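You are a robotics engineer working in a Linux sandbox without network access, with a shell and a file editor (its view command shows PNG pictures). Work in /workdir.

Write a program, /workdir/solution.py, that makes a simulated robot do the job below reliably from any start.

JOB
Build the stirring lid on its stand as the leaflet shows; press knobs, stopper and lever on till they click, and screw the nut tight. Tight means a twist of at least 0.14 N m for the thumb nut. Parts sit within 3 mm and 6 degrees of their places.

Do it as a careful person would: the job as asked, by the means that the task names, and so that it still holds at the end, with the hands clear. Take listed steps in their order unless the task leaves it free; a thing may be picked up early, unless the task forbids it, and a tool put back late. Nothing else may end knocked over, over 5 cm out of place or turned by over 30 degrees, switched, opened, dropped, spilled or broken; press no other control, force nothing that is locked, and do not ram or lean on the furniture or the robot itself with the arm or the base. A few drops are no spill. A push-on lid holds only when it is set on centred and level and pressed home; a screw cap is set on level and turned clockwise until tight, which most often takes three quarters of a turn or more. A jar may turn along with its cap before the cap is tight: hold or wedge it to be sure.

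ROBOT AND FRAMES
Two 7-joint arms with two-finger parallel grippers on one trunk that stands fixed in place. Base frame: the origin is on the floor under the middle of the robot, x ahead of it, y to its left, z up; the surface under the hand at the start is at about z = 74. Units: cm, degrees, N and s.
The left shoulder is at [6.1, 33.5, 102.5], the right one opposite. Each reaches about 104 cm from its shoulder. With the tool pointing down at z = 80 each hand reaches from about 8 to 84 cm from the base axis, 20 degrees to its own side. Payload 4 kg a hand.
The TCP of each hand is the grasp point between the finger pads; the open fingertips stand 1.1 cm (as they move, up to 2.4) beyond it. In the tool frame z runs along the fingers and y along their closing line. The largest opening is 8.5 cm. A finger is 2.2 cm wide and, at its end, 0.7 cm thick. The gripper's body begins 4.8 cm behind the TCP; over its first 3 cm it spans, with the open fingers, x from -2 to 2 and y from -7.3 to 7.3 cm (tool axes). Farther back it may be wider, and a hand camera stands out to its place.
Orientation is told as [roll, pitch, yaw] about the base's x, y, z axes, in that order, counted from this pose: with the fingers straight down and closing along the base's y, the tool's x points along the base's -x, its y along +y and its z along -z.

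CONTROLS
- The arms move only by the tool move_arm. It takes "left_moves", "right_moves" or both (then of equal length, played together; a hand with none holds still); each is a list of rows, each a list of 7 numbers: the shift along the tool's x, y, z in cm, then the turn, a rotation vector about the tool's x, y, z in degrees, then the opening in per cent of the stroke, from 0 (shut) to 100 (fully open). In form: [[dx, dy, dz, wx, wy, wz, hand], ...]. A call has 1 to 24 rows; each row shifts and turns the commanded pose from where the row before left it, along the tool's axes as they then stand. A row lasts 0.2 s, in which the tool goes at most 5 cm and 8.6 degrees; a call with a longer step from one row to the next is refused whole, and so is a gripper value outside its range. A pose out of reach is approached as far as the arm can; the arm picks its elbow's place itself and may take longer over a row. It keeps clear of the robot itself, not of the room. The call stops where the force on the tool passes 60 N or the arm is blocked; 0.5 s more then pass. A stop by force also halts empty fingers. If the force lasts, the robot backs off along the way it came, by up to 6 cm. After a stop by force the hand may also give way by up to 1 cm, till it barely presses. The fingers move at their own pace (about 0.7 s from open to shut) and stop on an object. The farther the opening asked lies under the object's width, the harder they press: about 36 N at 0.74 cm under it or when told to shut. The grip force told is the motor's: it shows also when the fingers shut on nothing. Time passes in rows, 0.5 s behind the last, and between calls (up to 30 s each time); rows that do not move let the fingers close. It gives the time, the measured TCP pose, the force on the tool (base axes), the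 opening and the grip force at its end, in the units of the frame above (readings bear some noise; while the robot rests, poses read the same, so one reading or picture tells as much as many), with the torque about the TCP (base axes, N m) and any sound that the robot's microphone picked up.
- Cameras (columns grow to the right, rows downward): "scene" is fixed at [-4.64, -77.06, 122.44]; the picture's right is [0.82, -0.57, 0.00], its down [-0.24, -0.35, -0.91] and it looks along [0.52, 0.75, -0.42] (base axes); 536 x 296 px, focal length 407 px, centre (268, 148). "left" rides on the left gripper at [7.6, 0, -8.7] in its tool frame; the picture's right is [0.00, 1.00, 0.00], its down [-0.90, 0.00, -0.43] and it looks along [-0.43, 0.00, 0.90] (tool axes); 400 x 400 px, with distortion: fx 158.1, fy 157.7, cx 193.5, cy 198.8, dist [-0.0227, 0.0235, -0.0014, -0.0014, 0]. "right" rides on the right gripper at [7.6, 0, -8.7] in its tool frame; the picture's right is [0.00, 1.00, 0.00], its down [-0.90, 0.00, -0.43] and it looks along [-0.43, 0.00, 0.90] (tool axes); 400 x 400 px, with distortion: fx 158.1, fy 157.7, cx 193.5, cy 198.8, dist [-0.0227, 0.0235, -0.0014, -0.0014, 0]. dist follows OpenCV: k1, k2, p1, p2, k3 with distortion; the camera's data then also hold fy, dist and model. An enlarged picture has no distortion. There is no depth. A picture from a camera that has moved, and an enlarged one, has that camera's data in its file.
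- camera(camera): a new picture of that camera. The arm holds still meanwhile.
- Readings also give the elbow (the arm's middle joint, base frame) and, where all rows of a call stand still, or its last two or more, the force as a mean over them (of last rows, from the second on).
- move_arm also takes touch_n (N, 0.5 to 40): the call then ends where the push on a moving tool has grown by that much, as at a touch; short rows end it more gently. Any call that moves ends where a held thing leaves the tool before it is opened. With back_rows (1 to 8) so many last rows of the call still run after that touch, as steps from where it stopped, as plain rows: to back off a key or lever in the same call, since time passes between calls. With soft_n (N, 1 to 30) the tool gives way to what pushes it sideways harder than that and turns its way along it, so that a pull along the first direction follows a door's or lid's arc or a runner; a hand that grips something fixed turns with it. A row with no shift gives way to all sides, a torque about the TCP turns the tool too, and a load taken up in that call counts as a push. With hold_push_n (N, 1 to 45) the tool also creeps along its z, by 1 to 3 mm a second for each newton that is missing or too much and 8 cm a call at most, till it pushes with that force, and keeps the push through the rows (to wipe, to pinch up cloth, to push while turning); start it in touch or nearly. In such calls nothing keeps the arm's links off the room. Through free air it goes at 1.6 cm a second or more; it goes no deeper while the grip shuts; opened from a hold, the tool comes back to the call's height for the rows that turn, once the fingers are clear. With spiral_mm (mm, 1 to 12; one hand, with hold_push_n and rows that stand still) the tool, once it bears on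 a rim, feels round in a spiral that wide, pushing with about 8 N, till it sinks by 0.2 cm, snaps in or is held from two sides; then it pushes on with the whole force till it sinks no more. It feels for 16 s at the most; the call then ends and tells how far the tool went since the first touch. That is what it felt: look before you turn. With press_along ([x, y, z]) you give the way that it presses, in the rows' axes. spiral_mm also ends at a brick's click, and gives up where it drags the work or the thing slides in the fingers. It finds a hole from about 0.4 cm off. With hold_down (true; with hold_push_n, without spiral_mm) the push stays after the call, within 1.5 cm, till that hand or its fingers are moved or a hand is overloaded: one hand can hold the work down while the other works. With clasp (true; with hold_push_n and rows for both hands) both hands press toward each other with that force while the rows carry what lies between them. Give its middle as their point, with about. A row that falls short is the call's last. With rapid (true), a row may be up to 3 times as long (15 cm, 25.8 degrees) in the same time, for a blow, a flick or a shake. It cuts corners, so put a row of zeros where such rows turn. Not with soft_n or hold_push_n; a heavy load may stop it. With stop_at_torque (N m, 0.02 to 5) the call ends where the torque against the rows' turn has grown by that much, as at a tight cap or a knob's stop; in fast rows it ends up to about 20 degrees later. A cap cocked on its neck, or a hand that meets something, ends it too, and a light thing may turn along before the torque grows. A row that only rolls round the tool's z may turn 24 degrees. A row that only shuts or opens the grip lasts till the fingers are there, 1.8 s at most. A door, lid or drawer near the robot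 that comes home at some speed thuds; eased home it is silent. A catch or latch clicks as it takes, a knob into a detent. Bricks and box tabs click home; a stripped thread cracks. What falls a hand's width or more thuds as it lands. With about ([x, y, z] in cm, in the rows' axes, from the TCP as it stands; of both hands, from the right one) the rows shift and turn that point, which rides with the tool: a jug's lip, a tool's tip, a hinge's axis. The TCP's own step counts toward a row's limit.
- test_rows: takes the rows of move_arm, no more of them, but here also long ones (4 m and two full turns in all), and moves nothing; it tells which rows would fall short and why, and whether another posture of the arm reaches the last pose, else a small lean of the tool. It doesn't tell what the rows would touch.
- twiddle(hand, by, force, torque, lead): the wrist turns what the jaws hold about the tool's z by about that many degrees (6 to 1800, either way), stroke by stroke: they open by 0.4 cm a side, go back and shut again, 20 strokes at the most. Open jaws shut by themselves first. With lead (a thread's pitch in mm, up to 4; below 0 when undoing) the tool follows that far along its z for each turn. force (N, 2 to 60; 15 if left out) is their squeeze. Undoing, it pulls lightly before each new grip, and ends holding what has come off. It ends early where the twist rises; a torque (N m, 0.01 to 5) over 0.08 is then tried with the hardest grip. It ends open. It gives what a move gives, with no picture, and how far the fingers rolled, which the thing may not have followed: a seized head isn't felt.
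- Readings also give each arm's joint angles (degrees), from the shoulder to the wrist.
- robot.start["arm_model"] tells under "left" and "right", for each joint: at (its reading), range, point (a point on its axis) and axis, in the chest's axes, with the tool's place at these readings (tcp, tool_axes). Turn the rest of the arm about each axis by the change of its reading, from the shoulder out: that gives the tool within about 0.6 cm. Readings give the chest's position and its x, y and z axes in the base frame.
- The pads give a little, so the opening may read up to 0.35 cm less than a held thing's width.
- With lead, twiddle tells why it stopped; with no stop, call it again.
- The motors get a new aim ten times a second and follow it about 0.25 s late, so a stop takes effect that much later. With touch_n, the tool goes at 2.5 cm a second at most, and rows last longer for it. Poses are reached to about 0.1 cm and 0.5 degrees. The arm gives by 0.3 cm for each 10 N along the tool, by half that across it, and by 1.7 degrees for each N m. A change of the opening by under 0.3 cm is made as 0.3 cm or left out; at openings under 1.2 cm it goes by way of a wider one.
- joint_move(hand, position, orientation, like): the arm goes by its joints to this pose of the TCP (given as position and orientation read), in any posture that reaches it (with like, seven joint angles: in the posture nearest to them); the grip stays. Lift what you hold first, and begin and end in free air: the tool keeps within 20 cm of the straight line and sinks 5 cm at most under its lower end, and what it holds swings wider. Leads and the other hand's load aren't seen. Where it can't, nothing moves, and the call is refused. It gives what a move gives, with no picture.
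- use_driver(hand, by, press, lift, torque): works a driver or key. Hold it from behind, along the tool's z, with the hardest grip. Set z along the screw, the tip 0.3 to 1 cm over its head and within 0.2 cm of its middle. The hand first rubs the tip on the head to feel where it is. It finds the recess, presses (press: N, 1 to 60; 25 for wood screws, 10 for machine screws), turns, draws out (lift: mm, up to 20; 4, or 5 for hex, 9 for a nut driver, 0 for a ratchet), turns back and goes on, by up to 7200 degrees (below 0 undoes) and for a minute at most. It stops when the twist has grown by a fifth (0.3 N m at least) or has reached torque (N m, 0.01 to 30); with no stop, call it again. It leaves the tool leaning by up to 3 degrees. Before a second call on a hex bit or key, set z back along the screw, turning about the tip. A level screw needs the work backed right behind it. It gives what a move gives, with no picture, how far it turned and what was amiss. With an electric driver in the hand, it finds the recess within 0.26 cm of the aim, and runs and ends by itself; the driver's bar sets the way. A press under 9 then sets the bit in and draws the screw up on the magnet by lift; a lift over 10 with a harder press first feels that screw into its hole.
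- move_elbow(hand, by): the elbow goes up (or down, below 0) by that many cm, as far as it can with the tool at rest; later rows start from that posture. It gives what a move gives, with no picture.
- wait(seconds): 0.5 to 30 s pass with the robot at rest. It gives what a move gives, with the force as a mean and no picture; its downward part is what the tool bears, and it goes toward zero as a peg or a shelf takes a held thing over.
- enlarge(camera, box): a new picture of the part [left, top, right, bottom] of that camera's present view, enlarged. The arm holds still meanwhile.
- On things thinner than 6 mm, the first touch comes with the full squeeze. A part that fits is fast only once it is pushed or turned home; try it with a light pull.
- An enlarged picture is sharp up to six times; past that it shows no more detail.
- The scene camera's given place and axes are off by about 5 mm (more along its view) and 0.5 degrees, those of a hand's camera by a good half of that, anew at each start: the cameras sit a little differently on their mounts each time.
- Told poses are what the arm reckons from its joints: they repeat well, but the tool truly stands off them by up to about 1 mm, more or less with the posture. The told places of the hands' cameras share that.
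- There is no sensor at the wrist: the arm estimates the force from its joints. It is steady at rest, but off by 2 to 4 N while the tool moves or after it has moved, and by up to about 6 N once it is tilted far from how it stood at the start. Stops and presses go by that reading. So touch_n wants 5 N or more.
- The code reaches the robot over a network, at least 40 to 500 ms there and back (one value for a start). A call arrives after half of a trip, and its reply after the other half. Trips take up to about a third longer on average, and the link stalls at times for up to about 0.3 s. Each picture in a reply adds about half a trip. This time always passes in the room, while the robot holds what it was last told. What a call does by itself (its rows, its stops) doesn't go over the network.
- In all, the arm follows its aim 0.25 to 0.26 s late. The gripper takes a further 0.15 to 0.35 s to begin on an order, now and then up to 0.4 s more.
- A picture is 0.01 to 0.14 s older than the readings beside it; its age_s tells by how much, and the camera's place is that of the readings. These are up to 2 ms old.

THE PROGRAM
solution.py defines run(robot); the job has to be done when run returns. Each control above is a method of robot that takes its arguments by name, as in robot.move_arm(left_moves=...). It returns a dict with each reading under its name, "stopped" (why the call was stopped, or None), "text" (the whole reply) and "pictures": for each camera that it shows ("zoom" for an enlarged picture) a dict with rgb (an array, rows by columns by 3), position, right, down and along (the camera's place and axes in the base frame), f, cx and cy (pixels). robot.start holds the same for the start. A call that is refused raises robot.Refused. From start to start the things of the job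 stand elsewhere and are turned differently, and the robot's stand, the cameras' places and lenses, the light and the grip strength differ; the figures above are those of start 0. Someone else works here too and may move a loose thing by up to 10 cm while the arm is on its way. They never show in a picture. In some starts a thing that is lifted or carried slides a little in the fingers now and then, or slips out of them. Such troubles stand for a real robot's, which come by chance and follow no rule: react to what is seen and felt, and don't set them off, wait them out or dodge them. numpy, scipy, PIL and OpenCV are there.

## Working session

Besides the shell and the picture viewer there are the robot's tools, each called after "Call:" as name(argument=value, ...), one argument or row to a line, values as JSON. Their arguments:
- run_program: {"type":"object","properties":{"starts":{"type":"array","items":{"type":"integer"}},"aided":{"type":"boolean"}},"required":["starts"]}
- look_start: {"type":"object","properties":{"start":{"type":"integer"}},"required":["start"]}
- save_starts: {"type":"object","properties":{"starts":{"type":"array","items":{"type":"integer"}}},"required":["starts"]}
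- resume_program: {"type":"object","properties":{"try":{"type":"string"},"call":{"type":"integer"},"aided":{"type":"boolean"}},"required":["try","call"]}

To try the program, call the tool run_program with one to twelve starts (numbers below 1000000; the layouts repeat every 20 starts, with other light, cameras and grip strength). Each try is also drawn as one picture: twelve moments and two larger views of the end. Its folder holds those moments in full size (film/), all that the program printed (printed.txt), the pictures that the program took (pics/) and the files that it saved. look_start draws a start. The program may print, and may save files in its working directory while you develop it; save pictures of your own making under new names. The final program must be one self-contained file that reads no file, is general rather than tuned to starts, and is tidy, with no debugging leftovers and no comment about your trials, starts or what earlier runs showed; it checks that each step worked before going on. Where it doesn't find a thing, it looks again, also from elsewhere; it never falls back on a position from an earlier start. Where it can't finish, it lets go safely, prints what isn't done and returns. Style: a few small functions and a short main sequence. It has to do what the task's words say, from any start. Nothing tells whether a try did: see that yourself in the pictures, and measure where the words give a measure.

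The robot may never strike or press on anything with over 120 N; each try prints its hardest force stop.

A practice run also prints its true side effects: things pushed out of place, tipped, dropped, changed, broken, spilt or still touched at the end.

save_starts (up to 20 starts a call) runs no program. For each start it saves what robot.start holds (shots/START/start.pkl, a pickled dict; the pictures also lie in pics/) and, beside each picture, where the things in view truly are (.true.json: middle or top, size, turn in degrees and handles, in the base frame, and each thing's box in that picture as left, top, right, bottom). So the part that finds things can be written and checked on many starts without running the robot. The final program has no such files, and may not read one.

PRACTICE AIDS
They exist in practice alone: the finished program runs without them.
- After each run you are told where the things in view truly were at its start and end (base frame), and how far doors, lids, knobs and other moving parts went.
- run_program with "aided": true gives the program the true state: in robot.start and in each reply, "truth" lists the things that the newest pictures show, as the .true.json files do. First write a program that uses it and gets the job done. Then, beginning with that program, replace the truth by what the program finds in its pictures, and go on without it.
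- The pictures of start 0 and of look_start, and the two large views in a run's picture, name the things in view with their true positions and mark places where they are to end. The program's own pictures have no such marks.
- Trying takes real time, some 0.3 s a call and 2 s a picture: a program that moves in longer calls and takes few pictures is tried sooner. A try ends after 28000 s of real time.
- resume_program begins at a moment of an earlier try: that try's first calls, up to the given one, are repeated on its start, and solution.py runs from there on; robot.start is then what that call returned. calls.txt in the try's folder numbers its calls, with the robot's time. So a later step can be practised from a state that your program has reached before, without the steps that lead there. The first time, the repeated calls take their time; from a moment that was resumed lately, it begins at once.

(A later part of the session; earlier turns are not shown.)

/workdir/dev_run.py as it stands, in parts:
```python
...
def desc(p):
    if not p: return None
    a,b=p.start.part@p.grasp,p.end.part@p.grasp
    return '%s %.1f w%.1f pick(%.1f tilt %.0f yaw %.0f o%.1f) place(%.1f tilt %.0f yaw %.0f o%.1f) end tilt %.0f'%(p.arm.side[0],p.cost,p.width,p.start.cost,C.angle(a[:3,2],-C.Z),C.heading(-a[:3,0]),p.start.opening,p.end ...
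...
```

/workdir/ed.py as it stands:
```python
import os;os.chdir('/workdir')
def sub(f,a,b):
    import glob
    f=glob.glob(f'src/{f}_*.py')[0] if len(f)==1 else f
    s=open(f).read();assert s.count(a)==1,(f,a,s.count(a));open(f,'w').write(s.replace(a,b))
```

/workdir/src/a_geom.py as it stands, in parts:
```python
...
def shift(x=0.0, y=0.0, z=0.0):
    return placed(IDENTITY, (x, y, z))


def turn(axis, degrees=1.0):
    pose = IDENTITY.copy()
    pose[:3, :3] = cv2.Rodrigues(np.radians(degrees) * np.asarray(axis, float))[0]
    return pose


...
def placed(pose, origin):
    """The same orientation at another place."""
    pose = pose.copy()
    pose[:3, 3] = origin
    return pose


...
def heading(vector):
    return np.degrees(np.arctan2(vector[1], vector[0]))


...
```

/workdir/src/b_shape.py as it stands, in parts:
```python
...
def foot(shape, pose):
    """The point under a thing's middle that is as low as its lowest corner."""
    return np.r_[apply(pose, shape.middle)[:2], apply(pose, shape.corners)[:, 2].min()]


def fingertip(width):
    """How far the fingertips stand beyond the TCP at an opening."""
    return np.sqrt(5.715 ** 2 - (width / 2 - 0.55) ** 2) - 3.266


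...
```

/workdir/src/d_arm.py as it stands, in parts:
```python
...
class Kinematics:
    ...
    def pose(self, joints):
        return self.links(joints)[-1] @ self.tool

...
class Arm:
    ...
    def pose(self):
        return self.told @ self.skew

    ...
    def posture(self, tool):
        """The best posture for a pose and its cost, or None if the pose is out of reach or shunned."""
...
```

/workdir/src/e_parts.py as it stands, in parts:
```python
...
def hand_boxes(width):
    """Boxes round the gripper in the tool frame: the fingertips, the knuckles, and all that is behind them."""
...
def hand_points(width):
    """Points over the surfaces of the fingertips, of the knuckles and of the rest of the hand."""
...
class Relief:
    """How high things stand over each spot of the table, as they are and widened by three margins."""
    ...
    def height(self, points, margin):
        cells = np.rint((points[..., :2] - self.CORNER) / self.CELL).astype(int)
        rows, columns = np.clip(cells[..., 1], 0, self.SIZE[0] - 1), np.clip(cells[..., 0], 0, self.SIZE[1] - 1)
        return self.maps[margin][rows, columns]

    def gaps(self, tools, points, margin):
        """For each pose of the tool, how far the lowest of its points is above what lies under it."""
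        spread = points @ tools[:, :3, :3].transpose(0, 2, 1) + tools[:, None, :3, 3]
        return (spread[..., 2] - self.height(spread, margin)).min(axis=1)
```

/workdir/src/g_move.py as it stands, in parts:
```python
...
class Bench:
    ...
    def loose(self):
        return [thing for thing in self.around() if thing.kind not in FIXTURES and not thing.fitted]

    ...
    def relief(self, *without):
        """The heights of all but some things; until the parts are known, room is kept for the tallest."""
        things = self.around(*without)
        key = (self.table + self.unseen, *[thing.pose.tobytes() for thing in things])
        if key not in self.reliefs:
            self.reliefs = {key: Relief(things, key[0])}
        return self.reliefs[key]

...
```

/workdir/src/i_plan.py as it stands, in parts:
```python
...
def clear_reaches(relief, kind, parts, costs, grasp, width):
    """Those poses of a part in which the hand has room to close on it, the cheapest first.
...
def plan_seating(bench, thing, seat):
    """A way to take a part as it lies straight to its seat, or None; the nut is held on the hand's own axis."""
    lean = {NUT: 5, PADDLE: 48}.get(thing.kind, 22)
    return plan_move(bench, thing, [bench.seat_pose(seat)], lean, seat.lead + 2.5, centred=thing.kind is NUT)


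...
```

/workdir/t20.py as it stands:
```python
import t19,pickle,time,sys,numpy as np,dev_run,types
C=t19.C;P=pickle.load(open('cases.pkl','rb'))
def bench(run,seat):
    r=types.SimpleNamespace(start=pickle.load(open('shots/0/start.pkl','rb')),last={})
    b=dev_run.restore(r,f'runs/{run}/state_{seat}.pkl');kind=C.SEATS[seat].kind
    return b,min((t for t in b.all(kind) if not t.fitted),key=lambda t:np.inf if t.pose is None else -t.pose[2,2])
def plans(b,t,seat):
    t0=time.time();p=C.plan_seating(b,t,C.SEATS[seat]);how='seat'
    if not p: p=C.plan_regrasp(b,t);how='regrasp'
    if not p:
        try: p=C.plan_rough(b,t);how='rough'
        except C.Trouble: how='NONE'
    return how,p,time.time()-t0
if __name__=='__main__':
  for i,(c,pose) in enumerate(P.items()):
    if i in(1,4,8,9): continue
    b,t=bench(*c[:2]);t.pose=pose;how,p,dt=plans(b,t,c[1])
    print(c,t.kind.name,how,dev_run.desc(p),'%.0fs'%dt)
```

```bash
cd /workdir; python - <<'E'
from ed import sub
sub('i','''def clear_reaches(relief, kind, parts, costs, grasp, width):
    """Those poses of a part in which the hand has room to close on it, the cheapest first.

    For a low part the fingertips, whose corners are rounded, may at a price come all but down on the top it lies on.
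    """''','''def clear_reaches(relief, kind, parts, costs, grasp, width, own=None):
    """Those poses of a part in which the hand has room to close on it, the cheapest first.

    For a low part the fingertips, whose corners are rounded, may at a price come all but down on the top it lies on.
    The part's `own` relief keeps them from coming down on an overhang of it.
    """''')
sub('i','''        cramped = sum(''','''        if own:
            clear[clear] = own.gaps(tools[clear], hand[0], Relief.EXACT) > 0
        cramped = sum(''')
sub('i','''    best, known, patience = Plan(np.inf, *[None] * 5), {}, 80
''','''    best, known, patience, own = Plan(np.inf, *[None] * 5), {}, 80, Relief([thing], 0.0)
''')
sub('i','''taking[facing[n]], tools[n], widths[n])''','''taking[facing[n]], tools[n], widths[n], own)''')
E
cat > t21.py <<'E'
import t20,numpy as np,functools,dev_run
C=t20.C;P=t20.P
K=list(P)
b,t=t20.bench(*K[2][:2]);t.pose=P[K[2]];print(dev_run.desc(t20.plans(b,t,7)[1]))
b,t=t20.bench(*K[0][:2]);t.pose=P[K[0]]
print(b.one(C.LEAFLET).pose[:3,3],C.heading(b.one(C.LEAFLET).pose[:3,0]),b.one(C.STAND).pose[:3,3])
# margins for vertical-ish grasps: how far from clear is the best one?
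R=b.relief(t);best=[]
def cover(boxes,spacing):
    found=[]
    for low,high in boxes:
        axes=[np.linspace(a,b,int((b-a)/spacing)+2) for a,b in zip(low,high)]
        grid=np.stack(np.meshgrid(*axes),axis=-1).reshape(-1,3);found.append(grid[((grid==low)|(grid==high)).any(axis=1)])
    return np.vstack(found+[p*[1,-1,1] for p in found])
pts=[cover(B,s) for B,s in zip(C.hand_boxes(2.2),(.3,.5,.5))]
for yaw in range(0,360,15):
  for pitch in range(-60,61,5):
   for roll in (-10,0,10):
    T=C.shift(*t.middle)@C.turn(C.Z,yaw)@C.turn(C.Y,pitch)@C.turn(C.X,roll)@C.DOWN@C.shift(z=.2-C.fingertip(1.5))
    if not any(a.posture(T) for a in b.arms): continue
    g=[min(R.gaps(T[None],p,m)[0] for p in pts[1:]) for m in (0,1,2,3)]
    if g[0]>0: best.append((g,yaw,pitch,roll,R.gaps(T[None],pts[0],1)[0]))
for x in sorted(best,key=lambda x:-x[0][2])[:8]: print(np.round(x[0],1),x[1:])
E
python t21.py
```

```text
r 7.7 w2.8 pick(4.7 tilt 23 yaw -88 o4.0) place(0.6 tilt 28 yaw 165 o4.0) end tilt 118
[60.42 -1.51 73.97] -2.0911384895037197 [48.02 -0.9  73.97]
[ 2.4  2.3  2.2 -3.8] (0, 10, 10, np.float64(-0.31087692823965085))
[ 1.7  1.6  1.6 -3.9] (0, 5, 10, np.float64(-0.41152281401572566))
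[ 2.1  1.6  1.1 -4.4] (330, 15, 10, np.float64(-0.4215875639904283))
[ 0.9  0.9  0.9 -3.9] (330, 5, -10, np.float64(0.06271305123291882))
[ 1.2  1.1  0.9 -1. ] (345, 15, 10, np.float64(-0.3504123265872323))
[ 0.8  0.8  0.8 -4.7] (330, 0, -10, np.float64(-0.009126781465937484))
[ 1.6  1.2  0.7 -4.6] (0, 15, -10, np.float64(-0.20806185178085457))
[ 1.6  1.1  0.7 -1.2] (0, 15, 0, np.float64(0.0879027757962092))
```

```bash
cd /workdir; python - <<'E'
from ed import sub
sub('e','''def hand_points(width):
    """Points over the surfaces of the fingertips, of the knuckles and of the rest of the hand."""''','''def hand_points(width, sparsest=2.2):
    """Points over the surfaces of the fingertips, of the knuckles and of the rest of the hand."""''')
sub('e','(0.45, 0.9, 2.2))]','(0.45, 0.9, sparsest))]')
sub('i','''    least = np.tile([0.1, 0.3, 0.8], (len(tools), 1))''','''    least = np.tile([0.1, 0.3, 0.5], (len(tools), 1))''')
sub('i','''zip(hand, (Relief.TIGHT, Relief.EASY, Relief.LOOSE), least.T):''','''zip(hand, (Relief.TIGHT, Relief.EASY, Relief.EASY), least.T):''')
sub('i','''        cramped = sum(relief.gaps(tools[clear], hand[0], margin) < 0.1 for margin in (Relief.EASY, Relief.LOOSE))
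        totals = costs[clear] + penalty + np.array([0, 0.15, 1.2])[cramped] + 3.0 * (under[clear] < 0.1)
''','''        narrow = clear.copy()
        narrow[clear] = relief.gaps(tools[clear], hand[2], Relief.LOOSE) < 0.8
        clear[narrow] = relief.gaps(tools[narrow], hand_points(round(opening, 1), 0.7)[2], Relief.EASY) > 0.5
        cramped = sum(relief.gaps(tools[clear], hand[0], margin) < 0.1 for margin in (Relief.EASY, Relief.LOOSE))
        totals = (costs + penalty + 3.0 * (under < 0.1) + 6.0 * narrow)[clear] + np.array([0, 0.15, 1.2])[cramped]
''')
E
python t20.py
cat > t22.py <<'E'
import t20,numpy as np,sys,dev_run,time
C=t20.C;b,t=t20.bench('047_start44',5);S=b.one(C.STAND).pose[:3,3];R=b.relief(t,*b.all(C.LID),*b.all(C.PADDLE))
B=C.Relief([x for x in b.things if x.kind in(C.SMALL_BOARD,C.LARGE_BOARD)],b.table)
for x in b.loose():
    if x is not t: x.pose=None
t0=time.time()
for dx in (11,9.5,8,6.5,5,3,0,-3,-5,-6.5,-8,-9.5):
    row=''
    for dy in (9.5,8,6.5,5,3,0,-3,-5,-6.5,-8,-9.5,-11,-12.5):
        p=S+[dx,dy,0]
        if np.hypot(dx,dy)<5.5: row+=' o';continue
        on=abs(dx)<7 and -9.7<dy<7.3
        t.pose=C.shift(p[0],p[1],b.table+1.0 if on else B.height(p,0))
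        row+=' '+('#' if C.plan_seating(b,t,C.SEATS[5]) else '.')
    print('%5.1f'%dx,row,flush=True)
print(time.time()-t0)
E
timeout 560 python t22.py
```

```text
('047_start39', 2, 381) knob rough l 6.9 w1.6 pick(6.2 tilt 0 yaw -0 o2.8) place(0.0 tilt 0 yaw 45 o2.8) end tilt 180 16s
('047_start39', 7, 1628) shutter regrasp r 7.7 w2.8 pick(4.7 tilt 23 yaw -88 o4.0) place(0.6 tilt 28 yaw 165 o4.0) end tilt 118 25s
('047_start39', 12, 2458) link frame seat r 4.0 w1.3 pick(1.3 tilt 10 yaw -102 o2.5) place(0.1 tilt 0 yaw -89 o2.5) end tilt 180 0s
('047_start44', 5, 657) knob NONE None 10s
('047_start44', 9, 1864) lever seat r 5.1 w1.8 pick(0.9 tilt 20 yaw -91 o2.4) place(0.1 tilt 0 yaw -90 o3.0) end tilt 0 0s
('047_start44', 12, 2597) link frame seat l 5.8 w1.3 pick(2.4 tilt 15 yaw 93 o2.5) place(0.2 tilt 0 yaw 90 o2.5) end tilt 180 1s
 11.0  # # # # # # # # # # # # #
  9.5  # # # # # # # # # # # # #
  8.0  # # # # # # # # # # # # #
  6.5  # # # # . . # # # # # # #
  5.0  # # # # . o . . # # # # #
  3.0  # # # . o o o . . . # # .
  0.0  # # # o o o o o . . . . #
 -3.0  # # # . o o o . . . # # .
 -5.0  # # # # . o . # # # # # #
 -6.5  # # # # # # # # # # # # #
 -8.0  # # # # # # # # # # # # #
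 -9.5  # # # # # # # # # # # # #
183.83412432670593
```

```bash
cd /workdir; python - <<'E'
from ed import sub
sub('e','rests=[turn(X, 113), turn(Y, 116)]','rests=[turn(X, 117), turn(Y, 113)]')
sub('e','turn(X, 115), turn(Y, 118)]','turn(X, 117), turn(Y, 113)]')
E
cat > t23.py <<'E'
import t20,numpy as np,sys,dev_run,time
C=t20.C;b,t=t20.bench('047_start44',7);S=b.one(C.STAND).pose[:3,3]
for tilt in C.SHUTTER.rests[1:]:
  for yaw in (0,70,180,250):
    T=C.turn(C.Z,yaw)@tilt;t.pose=C.placed(T,S+[-13.5,3,0]-C.foot(t.shape,T));how,p,dt=t20.plans(b,t,7)
    print('axis heading %.0f'%C.heading(T[:3,2]),how,dev_run.desc(p),'%.0fs'%dt,flush=True)
E
timeout 560 python t23.py
```

```text
axis heading -90 regrasp l 10.8 w3.0 pick(8.4 tilt 57 yaw -90 o4.2) place(0.4 tilt 25 yaw 60 o4.2) end tilt 35 13s
axis heading -20 regrasp l 1.9 w3.0 pick(0.1 tilt 12 yaw -20 o4.2) place(0.6 tilt 12 yaw -165 o4.2) end tilt 117 35s
axis heading 90 regrasp l 5.0 w3.0 pick(1.5 tilt 42 yaw -90 o4.2) place(1.6 tilt 40 yaw -120 o4.2) end tilt 35 12s
axis heading 160 regrasp r 4.2 w3.0 pick(1.0 tilt 42 yaw 160 o4.2) place(1.3 tilt 40 yaw -60 o4.2) end tilt 35 9s
axis heading 0 regrasp l 1.7 w2.8 pick(0.1 tilt 8 yaw -0 o4.0) place(0.5 tilt 8 yaw 165 o4.0) end tilt 113 43s
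axis heading 70 regrasp l 9.7 w2.8 pick(7.7 tilt 53 yaw 70 o4.0) place(0.5 tilt 25 yaw 30 o4.0) end tilt 35 17s
axis heading 180 regrasp r 4.4 w2.8 pick(2.1 tilt 53 yaw 180 o4.0) place(0.8 tilt 25 yaw -30 o4.0) end tilt 35 11s
axis heading -110 regrasp l 4.1 w2.8 pick(2.1 tilt 53 yaw -110 o4.0) place(0.5 tilt 25 yaw 30 o4.0) end tilt 35 9s
```

```bash
cd /workdir && awk 'length>120' src/*.py | wc -l && wc -l src/*.py && cat cfg.py && cat stub.py && ls
```

```text
0
  104 src/a_geom.py
  135 src/b_shape.py
  237 src/c_view.py
  189 src/d_arm.py
  207 src/e_parts.py
  111 src/f_find.py
  164 src/g_move.py
  246 src/h_survey.py
  169 src/i_plan.py
  369 src/j_work.py
 1931 total
RESUME=None
UNTIL=16
TAGS='survey find_fixture find_leaflet take_stock search examine close_on take check_hold let_go set_down insert sight_base travel glance put_away straighten push_home plan_rough locate fetch screw_down unscrew confirm fasten restock recover'.split()
DROPS=[0]
LID=1
DROP_SEATS={2,5,7,8,9,10,12,13,14,15}
import sys; sys.path.insert(0,'/workdir')
from dev_run import run
__pycache__
bak
bhold.py
boards.pkl
bsurvey.py
cal.py
cases.pkl
cfg.py
col.py
col2.py
collect.py
collect2.py
conf.py
dev.py
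dev_run.py
e1.py
ed.py
ev.py
hole.py
hole2.py
hole3.py
lib0.py
lidm.py
meas.py
mkpanos.py
mounts.pkl
near.py
pan
pano.py
pics
pics.py
probe.py
runs
shots
show.py
solution.py
src
start0
stats.py
stitch.py
stub.py
t1.py
t10.py
t11.py
t12.py
t13.py
t14.py
t15.py
t16.py
t17.py
t18.py
t19.py
t2.py
t20.py
t21.py
t22.py
t23.py
t3.py
t4.py
t5.py
t6.py
t7.py
t8.py
t9.py
tex.py
tpark.py
tplan.py
truths.py
v
wrist.py
```

```bash
cd /workdir && cat src/*.py > solution.py && cp solution.py bak/solution_048.py && python -c "import solution; print('ok')" && python -m pyflakes solution.py 2>&1 | head; sed -i 's/^DROPS=.*/DROPS=[]/; s/^LID=.*/LID=0/' cfg.py
```

```text
ok
python3.13: No module named pyflakes
```

Call:
run_program(
  starts=[45,46],
)

```text
start 45: the program ran to its end; ended at 2061 s after 922 calls; force stops 0; side effects: none; picture: runs/048_start45/film.png
truly, at the start (base frame, cm): stirring paddle middle [46.2, 28.8, 81.9], turned -89.0 degrees; pouring lid middle [30.5, 32.2, 76.6], turned 96.0 degrees; spout shutter middle [40.0, -13.5, 76.4], turned -94.0 degrees; short spring middle [36.9, -18.1, 75.8], turned -90.0 degrees; link frame middle [46.0, 39.6, 76.3], turned -89.0 degrees; shaft seal middle [26.9, -4.4, 74.4], turned 52.0 degrees; long spring middle [47.6, -15.4, 76.1], turned 69.0 degrees; thrust washer middle [42.4, -7.7, 76.1], turned -90.0 degrees; drive bar middle [47.4, -10.0, 75.7], turned -90.0 degrees; clamp knob middle [30.3, -11.2, 75.9], turned 103.0 degrees; clamp knob middle [33.5, -11.6, 75.9], turned -89.0 degrees; clamp knob middle [32.9, -19.6, 75.9], turned -72.0 degrees; clamp knob middle [38.4, -4.9, 75.9], turned 48.0 degrees; vent stopper middle [37.5, -26.0, 75.8], turned 36.0 degrees; thumb lever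 middle [47.4, -21.0, 76.7], turned -90.0 degrees; thumb nut middle [31.8, -24.8, 76.0], turned 107.0 degrees
truly, at the end (base frame, cm): stirring paddle middle [42.8, 9.0, 81.8], turned -89.0 degrees; pouring lid middle [42.8, 6.4, 82.9], turned -90.0 degrees; spout shutter middle [42.8, 13.1, 84.5], turned -90.0 degrees; short spring middle [42.9, -0.2, 84.0], turned -98.0 degrees; link frame middle [42.8, 8.7, 85.4], turned 91.0 degrees; shaft seal middle [42.8, 9.0, 84.0], turned 36.0 degrees; long spring middle [42.7, 9.0, 85.3], turned 166.0 degrees; thrust washer middle [42.7, 9.0, 86.4], turned -42.0 degrees; drive bar middle [42.7, 9.0, 87.1], turned -92.0 degrees; clamp knob middle [46.6, 6.0, 83.8], turned 60.0 degrees; clamp knob middle [39.0, 6.0, 83.8], turned -124.0 degrees; clamp knob middle [39.0, 12.0, 83.8], turned -126.0 degrees; clamp knob middle [46.6, 12.0, 83.8], turned 165.0 degrees; vent stopper middle [46.4, 9.0, 83.9], turned -169.0 degrees; thumb lever middle [42.8, 1.9, 84.3], turned -90.0 degrees; thumb nut middle [42.7, 9.0, 88.5], turned 93.0 degrees

start 46: the program ran to its end; ended at 1644 s after 848 calls; force stops 0; side effects: none; picture: runs/048_start46/film.png
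truly, at the start (base frame, cm): stirring paddle middle [50.7, 23.7, 81.9], turned -92.0 degrees; pouring lid middle [38.0, 30.6, 76.6], turned 77.0 degrees; spout shutter middle [47.6, -21.2, 76.4], turned -143.0 degrees; short spring middle [48.0, -16.4, 75.8], turned 55.0 degrees; link frame middle [51.0, 34.5, 76.3], turned -92.0 degrees; shaft seal middle [53.2, -32.5, 74.4], turned 171.0 degrees; long spring middle [43.2, -26.2, 76.1], turned 118.0 degrees; thrust washer middle [47.4, -12.7, 76.1], turned -90.0 degrees; drive bar middle [52.4, -15.0, 75.7], turned -90.0 degrees; clamp knob middle [33.9, -13.1, 75.9], turned -51.0 degrees; clamp knob middle [36.4, -17.9, 76.2], turned -90.0 degrees; clamp knob middle [40.5, -17.8, 75.9], turned -36.0 degrees; clamp knob middle [36.4, -28.3, 76.2], turned -90.0 degrees; vent stopper middle [36.8, -33.1, 74.6], turned 8.0 degrees; thumb lever middle [52.4, -26.0, 76.7], turned -90.0 degrees; thumb nut middle [31.7, -18.7, 75.4], turned 83.0 degrees
truly, at the end (base frame, cm): stirring paddle middle [47.9, 4.1, 81.8], turned -89.0 degrees; pouring lid middle [47.8, 1.5, 82.9], turned -90.0 degrees; spout shutter middle [47.9, 8.1, 84.6], turned -90.0 degrees; link frame middle [47.9, 3.8, 85.5], turned -90.0 degrees; shaft seal middle [47.8, 4.1, 84.0], turned -135.0 degrees; long spring middle [47.8, 4.2, 85.3], turned 126.0 degrees; thrust washer middle [47.8, 4.1, 86.4], turned -58.0 degrees; drive bar middle [47.8, 4.1, 87.1], turned -89.0 degrees; clamp knob middle [44.0, 1.1, 83.8], turned -51.0 degrees; clamp knob middle [51.6, 7.2, 83.8], turned -90.0 degrees; clamp knob middle [44.0, 7.1, 83.8], turned -141.0 degrees; clamp knob middle [51.6, 1.2, 83.8], turned -161.0 degrees; vent stopper middle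 [51.4, 4.2, 83.9], turned -8.0 degrees; thumb lever middle [47.9, -3.0, 84.3], turned -89.0 degrees; thumb nut middle [47.8, 4.1, 88.5], turned -179.0 degrees; paddle board middle [43.4, 28.9, 75.6], turned -92.0 degrees
```

```bash
cd /workdir && cat runs/048_start45/printed.txt runs/048_start46/printed.txt; cat src/e_parts.py
```

```text
# ------------------------------------------------------------------------------------------ parts

class Kind:
    """What is known of a sort of thing: its shape, its symmetry, how it may lie and where to hold it.

    A grip is (middle, closing axis, width, half sizes of the touched patch); the first is the best.
    `rests` are the tilts in which it lies on a flat top, upright first; `leans` are others it may have.
    `stands` are the tilts in which the hand may set it down.
    `hole` says that only a blind hole in its underside tells its two ends apart.
    `contrast` is how well its colour stands out from the table's.
    """

    def __init__(self, name, shape, spins=1, flips=False, rests=(), leans=(), stands=(), grips=(), hole=False,
                 contrast=1.0):
        self.name, self.shape, self.grips, self.hole, self.contrast = name, shape, grips, hole, contrast
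        self.round = spins > 4
        self.rests, self.leans = [np.eye(4), *rests], list(leans)
        self.stands = stands or self.rests
        self.flip = shift(z=shape.corners[:, 2].max() + shape.corners[:, 2].min()) @ turn(X, 180)
        self.symmetries = np.array([turn(Z, 360 * spin / spins) @ flip for spin in range(spins)
                                    for flip in [np.eye(4), self.flip][:1 + flips]])

    def nearest(self, pose, other):
        """Of all poses that look like one pose, that which is turned least from another."""
        alike = pose @ self.symmetries
        pose = alike[(alike[:, :3, :3] * other[:3, :3]).sum(axis=(1, 2)).argmax()]
        return pose @ turn(Z, difference(pose, other)[5] * self.round)


def turned(name, pieces, width, band, flips=False, hole=False, **looks):
    """A round part, held by a band of its side or from end to end."""
    shape = Shape(pieces, 0.1, **looks)
    height, (low, high) = 2 * shape.middle[2], band
    return Kind(name, shape, 24, flips, hole=hole, rests=[turn(Y, tilt) for tilt in (90, 180)[:2 - flips]],
                leans=[turn(Y, tilt) for tilt in (45, 135)[:2 - flips]],
                stands=[turn(Y, tilt) for tilt in ((0, 15, 30, 90) if width > 0.85 * height else (0, 90))],
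                grips=[((0, 0, (low + high) / 2), Y, width, (0, 0, (high - low) / 2)),
                       ((0, 0, height / 2), Z, height, (width / 4, width / 4, 0))])


def pin(colour, radius, bottom, top, at=(0, 0)):
    return lathe(colour, (radius, bottom), (radius, top - 0.12), (radius - 0.08, top), at=at, sides=16)


def radial_grips(heights, width, half, yaws=range(0, 180, 30)):
    return [((0, 0, height), turn(Z, yaw)[:3, 1], width, (0, 0, half)) for height in heights for yaw in yaws]


PAIR = (-1, 1)
SIDES = [turn(X, 90), turn(X, -90), turn(X, 180)]
KNOB_PINS = [(3.0, 3.8), (-3.0, 3.8), (-3.0, -3.8), (3.0, -3.8)]
PADDLE_HOLDER = (7.7, -4.97)

STAND = Kind("stand", Shape([
    block("slate", (-7.24, 9.72), (-6.98, 6.98), (0, 1.0), 0.06), *hoop("white", 5.02, 5.75, 8.13, 8.15),
    *[block("yellow", (6.3, 7.28), (1.24 * side, 1.8 * side), (8.15, 8.9)) for side in PAIR],
    block("", (6.3, 7.28), (-1.8, 1.8), (1.0, 8.15)), rod("", 1.0, 1.0, 2.9, sides=12),
    *[block("", (2.3 * side, 3.3 * side), (-0.8, 0.8), (1.0, 4.2)) for side in PAIR],
    *[rod("", 0.3, 1.0, 7.6, (3.8 * x, 3.8 * y), 8) for x in PAIR for y in PAIR]], 0.4, creases=False))
SMALL_BOARD = Kind("board of small parts", Shape([
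    block("wood", (-10.95, 10.95), (-10.95, 10.95), (0, 1.2), 0.05), rod("dark", 0.75, 1.2, 1.95, (3.46, -7.8), 16),
    *[rod("", 0.25, 1.2, 2.05, (-7.53, y), 12) for y in (-7.8, -2.6, 2.6, 7.8)],
    rod("", 0.36, 1.2, 2.4, (-2.03, 2.6), 12), rod("", 0.26, 1.2, 2.25, (-2.03, -2.6), 12),
    block("", (1.96, 4.96), (7.2, 8.4), (1.2, 1.9)), block("", (7.77, 9.15), (-5, -4), (1.2, 2.4))],
    0.5, creases=False))
LARGE_BOARD = Kind("board of large parts", Shape([
    block("wood", (-12.7, 12.7), (-11.45, 11.45), (0, 1.2), 0.05), rod("dark", 0.88, 1.2, 3.25, PADDLE_HOLDER, 16),
    *[block("", (5.0, 10.4), (y - 0.3, y + 0.3), (1.2, 2.0)) for y in (3.45, 8.25)]], 0.5, creases=False))
LEAFLET = Kind("leaflet", Shape([block("white", (0, 0.3), (-21.3, 21.3), (z, z + 2)).moved(turn(Y, 29))
                                 for z in range(0, 34, 2)], 1.5, creases=False))

PADDLE = Kind("paddle", Shape([
    block("steel", (-3.58, 3.58), (-0.15, 0.15), (2.35, 5.2), 0.05), rod("steel", 0.6, 2.4, 5.7, sides=16),
    lathe("steel", (0.4, 12.6), (0.4, 13.3), (0.3, 13.5), sides=16), rod("", 0.39, 0, 12.7, sides=16)],
    0.15, sheen=0.3), spins=2, contrast=0.6,
    rests=[turn(X, 91.5) @ turn(Z, roll) for roll in (7, -7)] + [turn(Y, 111.4)],
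    leans=[turn(X, 100) @ turn(Z, roll) for roll in (45, -45)],
    stands=[turn(X, 90) @ turn(Z, roll) for roll in (0, 20, -20)] + [turn(Y, 105) @ turn(Z, 20)],
    grips=radial_grips([11.6], 0.8, 1.5) + radial_grips([7.8, 0.9], 0.8, 0.8, range(0, 180, 10)))
LID = Kind("lid", Shape([
    rod("white", 5.9, 0.7, 1.3, sides=48), block("white", (5.7, 11.2), (-1.1, 1.1), (0.8, 1.8), 0.1),
    rod("white", 1.1, 1.2, 2.1), rod("white", 0.7, 1.2, 2.1, (0, 3.6), 24), rod("", 4.95, 0, 0.7),
    *[pin("white", 0.3, 1.2, 2.3, at) for at in KNOB_PINS], pin("white", 0.35, 1.2, 2.5, (4.6, 0)),
    pin("white", 0.25, 1.7, 2.8, (9.2, 0)), block("dark", (-5.2, -3.2), (-1, 1), (1.89, 1.9)),
    block("", (-5.7, -2.5), (-1.5, 1.5), (1.2, 1.5)),
    *[block("", (-5.75, -2.45), (1.5 * side, 1.78 * side), (1.2, 2.3)) for side in PAIR],
    *[block("", (1.55 * side - 4.1, 1.75 * side - 4.1), (-1.4, 1.4), (1.2, 2.1)) for side in PAIR]], 0.2),
    grips=radial_grips([1.7], 2.2, 0.4) + [((9.8, 0, 1.3), Y, 2.2, (1.0, 0, 0.4))])
KNOB = turned("knob", [lathe("blue", (0.79, 0.53), (0.79, 1.73), (0.58, 1.95)), rod("blue", 0.755, 0, 0.7)],
              1.5, (0.2, 1.75), hole=True)
STOPPER = turned("stopper", [lathe("white", (0.655, 0.75), (0.655, 2.07), (0.53, 2.18)),
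                             lathe("white", (0.29, 0), (0.38, 0.16), (0.38, 0.75))], 1.3, (0.8, 2.05))
SHUTTER = Kind("shutter", Shape([
    block("dark", (-1.5, 1.5), (-1.4, 1.4), (0, 0.3)), block("dark", (-0.83, 0.83), (-0.58, 0.58), (0.2, 1.6)),
    pin("dark", 0.24, 1.5, 2.5)], 0.12), spins=2, rests=[turn(X, 117), turn(Y, 113)], leans=[turn(X, 60), turn(Y, 60)],
    stands=[IDENTITY, turn(X, 35), turn(Y, 35), turn(X, 117), turn(Y, 113)],
    grips=[((0, 0, 1.0), Y, 1.2, (0.8, 0, 0.55)), ((0, 0, 1.0), X, 1.7, (0, 0.55, 0.55)),
           ((0, 0, 0.15), Y, 2.8, (1.2, 0, 0.15)), ((0, 0, 0.15), X, 3.0, (0, 1.2, 0.15))])
SHORT_SPRING = turned("short spring", [rod("gold coil", 0.46, 0.02, 1.13)], 1.0, (0.05, 1.1), flips=True, creases=False)
LEVER = Kind("lever", Shape([
    rod("red", 0.8, 0, 2.2), pin("red", 0.245, 2.1, 3.0), block("red", (0.5, 2.37), (-0.69, 0.69), (1.21, 2.08), 0.06),
    block("red", (2.25, 5.78), (-0.88, 0.88), (1.84, 2.38), 0.06)], 0.15),
    rests=[turn(Y, 20.3), *SIDES[:2]], leans=SIDES[2:], stands=[turn(Y, 10), *SIDES[:2]],
    grips=[((0, 0, 1.2), Y, 1.6, (0, 0, 0.95)), ((2.5, 0, 1.8), X, 6.6, (0, 0.3, 0.5)),
           ((4.8, 0, 2.1), Y, 1.75, (0.9, 0, 0.27))])
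SEAL = turned("seal", [rod("orange", 0.96, 0, 0.8)], 1.9, (0, 0.8), flips=True)
LONG_SPRING = turned("long spring", [rod("steel coil", 0.64, 0.08, 1.72), rod("", 0.1, 0, 1.8, sides=4)],
                     1.4, (0.1, 1.7), flips=True, creases=False)
LINK = Kind("link frame", Shape([
    *[rod("yellow", 0.66, 0, 0.7, (4.35 * end, 0), 24) for end in PAIR],
    *[beam("yellow", (3.95 * x, 0.41 * y), (2.2 * x, 1.9 * y), 0.38, 0, 0.68) for x in PAIR for y in PAIR],
    *[beam("yellow", (-2.2, 1.9 * y), (2.2, 1.9 * y), 0.38, 0, 0.68) for y in PAIR]], 0.25),
    spins=2, flips=True, leans=[turn(X, 40), SIDES[0]],
    grips=[((x, 0, 0.35), Y, 4.2, (0.8 if x else 1.5, 0, 0.35)) for x in (0, 1.4)]
    + [((0.7, 1.9, 0.35), Y, 0.4, (1.0, 0, 0.35)), ((4.5, 0, 0.35), Y, 1.3, (0.3, 0, 0.35))])
WASHER = turned("washer", [rod("brass", 1.06, 0, 0.4)], 2.1, (0, 0.4), flips=True, sheen=0.55)
BAR = Kind("drive bar", Shape([
    rod("green", 0.9, 0, 1.0), block("green", (-2.96, 2.96), (-0.37, 0.37), (0.01, 0.99))], 0.15),
    spins=2, flips=True, leans=SIDES[:1], stands=[IDENTITY, turn(X, 40)],
    grips=[((0, 0, 0.5), Y, 1.8, (0, 0, 0.5)), ((0, 0, 0.5), X, 6.0, (0, 0.35, 0.45))])
NUT = turned("thumb nut", [lathe("dark", (1.19, 0), (1.22, 1.5), (0.85, 1.68))], 2.4, (0.1, 1.5), hole=True, sheen=0.55)

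FIXTURES = [STAND, SMALL_BOARD, LARGE_BOARD, LEAFLET]
LOW_PARTS = [SHUTTER, SHORT_SPRING, WASHER, BAR]
PLAINEST_FIRST = [LID, LINK, PADDLE, LEVER, BAR, KNOB, SEAL, WASHER, SHUTTER, NUT, STOPPER, LONG_SPRING, SHORT_SPRING]

# The leaflet's steps in their order: a part, what it goes on, its pose there, and how far it slides down to it.
Seat = collections.namedtuple("Seat", "kind base pose lead click", defaults=[False])
SEATS = [
    Seat(PADDLE, STAND, shift(z=1.0), 1.9),
    Seat(LID, STAND, shift(z=7.48), 7.0),
    *[Seat(KNOB, LID, shift(*at, 1.3), 1.0, click=True) for at in KNOB_PINS],
    Seat(STOPPER, LID, shift(0, 3.6, 1.35), 0.75, click=True),
    Seat(SHUTTER, LID, shift(-4.1, 0, 1.9), 0.4),
    Seat(SHORT_SPRING, LID, shift(9.2, 0, 1.8), 1.0),
    Seat(LEVER, LID, shift(4.6, 0, 1.3), 1.2, click=True),
    Seat(SEAL, LID, shift(z=2.1), 4.9),
    Seat(LONG_SPRING, LID, shift(z=2.9), 4.1),
    Seat(LINK, LID, shift(0.25, 0, 3.5), 0.9),
    Seat(WASHER, LID, shift(z=4.7), 2.3),
    Seat(BAR, LID, shift(z=5.1), 1.9),
    Seat(NUT, LID, shift(z=6.1), 0.9)]


class Thing:
    """A thing on the table and where it was last seen."""

    def __init__(self, kind, pose=None):
        self.kind, self.shape, self.pose = kind, kind.shape, pose
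        self.fitted = False

    @property
    def middle(self):
        return apply(self.pose, self.shape.middle)


def hand_boxes(width):
    """Boxes round the gripper in the tool frame: the fingertips, the knuckles, and all that is behind them."""
    half, tip = width / 2, fingertip(width)
    tips = [((-1.1, half, tip - 3.75), (1.1, half + 0.68, tip)),
            ((-0.8, half, tip - 3.75), (0.8, half + 1.35, tip - 0.45))]
    knuckles = [((-1.95, half + 0.3, tip - 7.0), (1.95, half + 3.3, tip - 3.7))]
    rest = [((-2.0, 0, -10.0), (2.0, 7.3, -4.5)), ((-5.2, 0, -13.0), (3.8, 3.8, -7.9)),
            ((3.8, 0, -11.7), (10.2, 2.0, -7.9)), ((-4.5, 0, -17.0), (8.3, 4.5, -13.0)),
            ((-4.7, 0, -37.0), (4.7, 4.7, -17.0))]
    return np.array(tips), np.array(knuckles), np.array(rest)


@functools.cache
def hand_points(width, sparsest=2.2):
    """Points over the surfaces of the fingertips, of the knuckles and of the rest of the hand."""
    def cover(boxes, spacing):
        found = []
        for low, high in boxes:
            axes = [np.linspace(a, b, int((b - a) / spacing) + 2) for a, b in zip(low, high)]
            grid = np.stack(np.meshgrid(*axes), axis=-1).reshape(-1, 3)
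            found.append(grid[((grid == low) | (grid == high)).any(axis=1)])
        return np.vstack(found + [points * [1, -1, 1] for points in found])

    return [cover(boxes, spacing) for boxes, spacing in zip(hand_boxes(width), (0.45, 0.9, sparsest))]


class Relief:
    """How high things stand over each spot of the table, as they are and widened by three margins."""

    CORNER, CELL, SIZE = np.array([5.0, -90.0]), 0.1, (1900, 950)
    EXACT, TIGHT, EASY, LOOSE = range(4)

    def __init__(self, things, table):
        self.table, exact = table, np.full(self.SIZE, table, np.float32)
        pieces = [apply(thing.pose, piece.corners) for thing in things for piece in thing.shape.pieces]
        for corners in sorted(pieces, key=lambda corners: corners[:, 2].max()):
            cells = (16 * (corners[:, :2] - self.CORNER) / self.CELL).astype(np.int32)
            cv2.fillConvexPoly(exact, cv2.convexHull(cells), float(corners[:, 2].max()), cv2.LINE_4, 4)
        self.maps = [exact, *[cv2.dilate(exact, margin) for margin in (disc(3), disc(9), np.ones((23, 23)))]]

    def height(self, points, margin):
        cells = np.rint((points[..., :2] - self.CORNER) / self.CELL).astype(int)
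        rows, columns = np.clip(cells[..., 1], 0, self.SIZE[0] - 1), np.clip(cells[..., 0], 0, self.SIZE[1] - 1)
        return self.maps[margin][rows, columns]

    def gaps(self, tools, points, margin):
        """For each pose of the tool, how far the lowest of its points is above what lies under it."""
        spread = points @ tools[:, :3, :3].transpose(0, 2, 1) + tools[:, None, :3, 3]
        return (spread[..., 2] - self.height(spread, margin)).min(axis=1)
```

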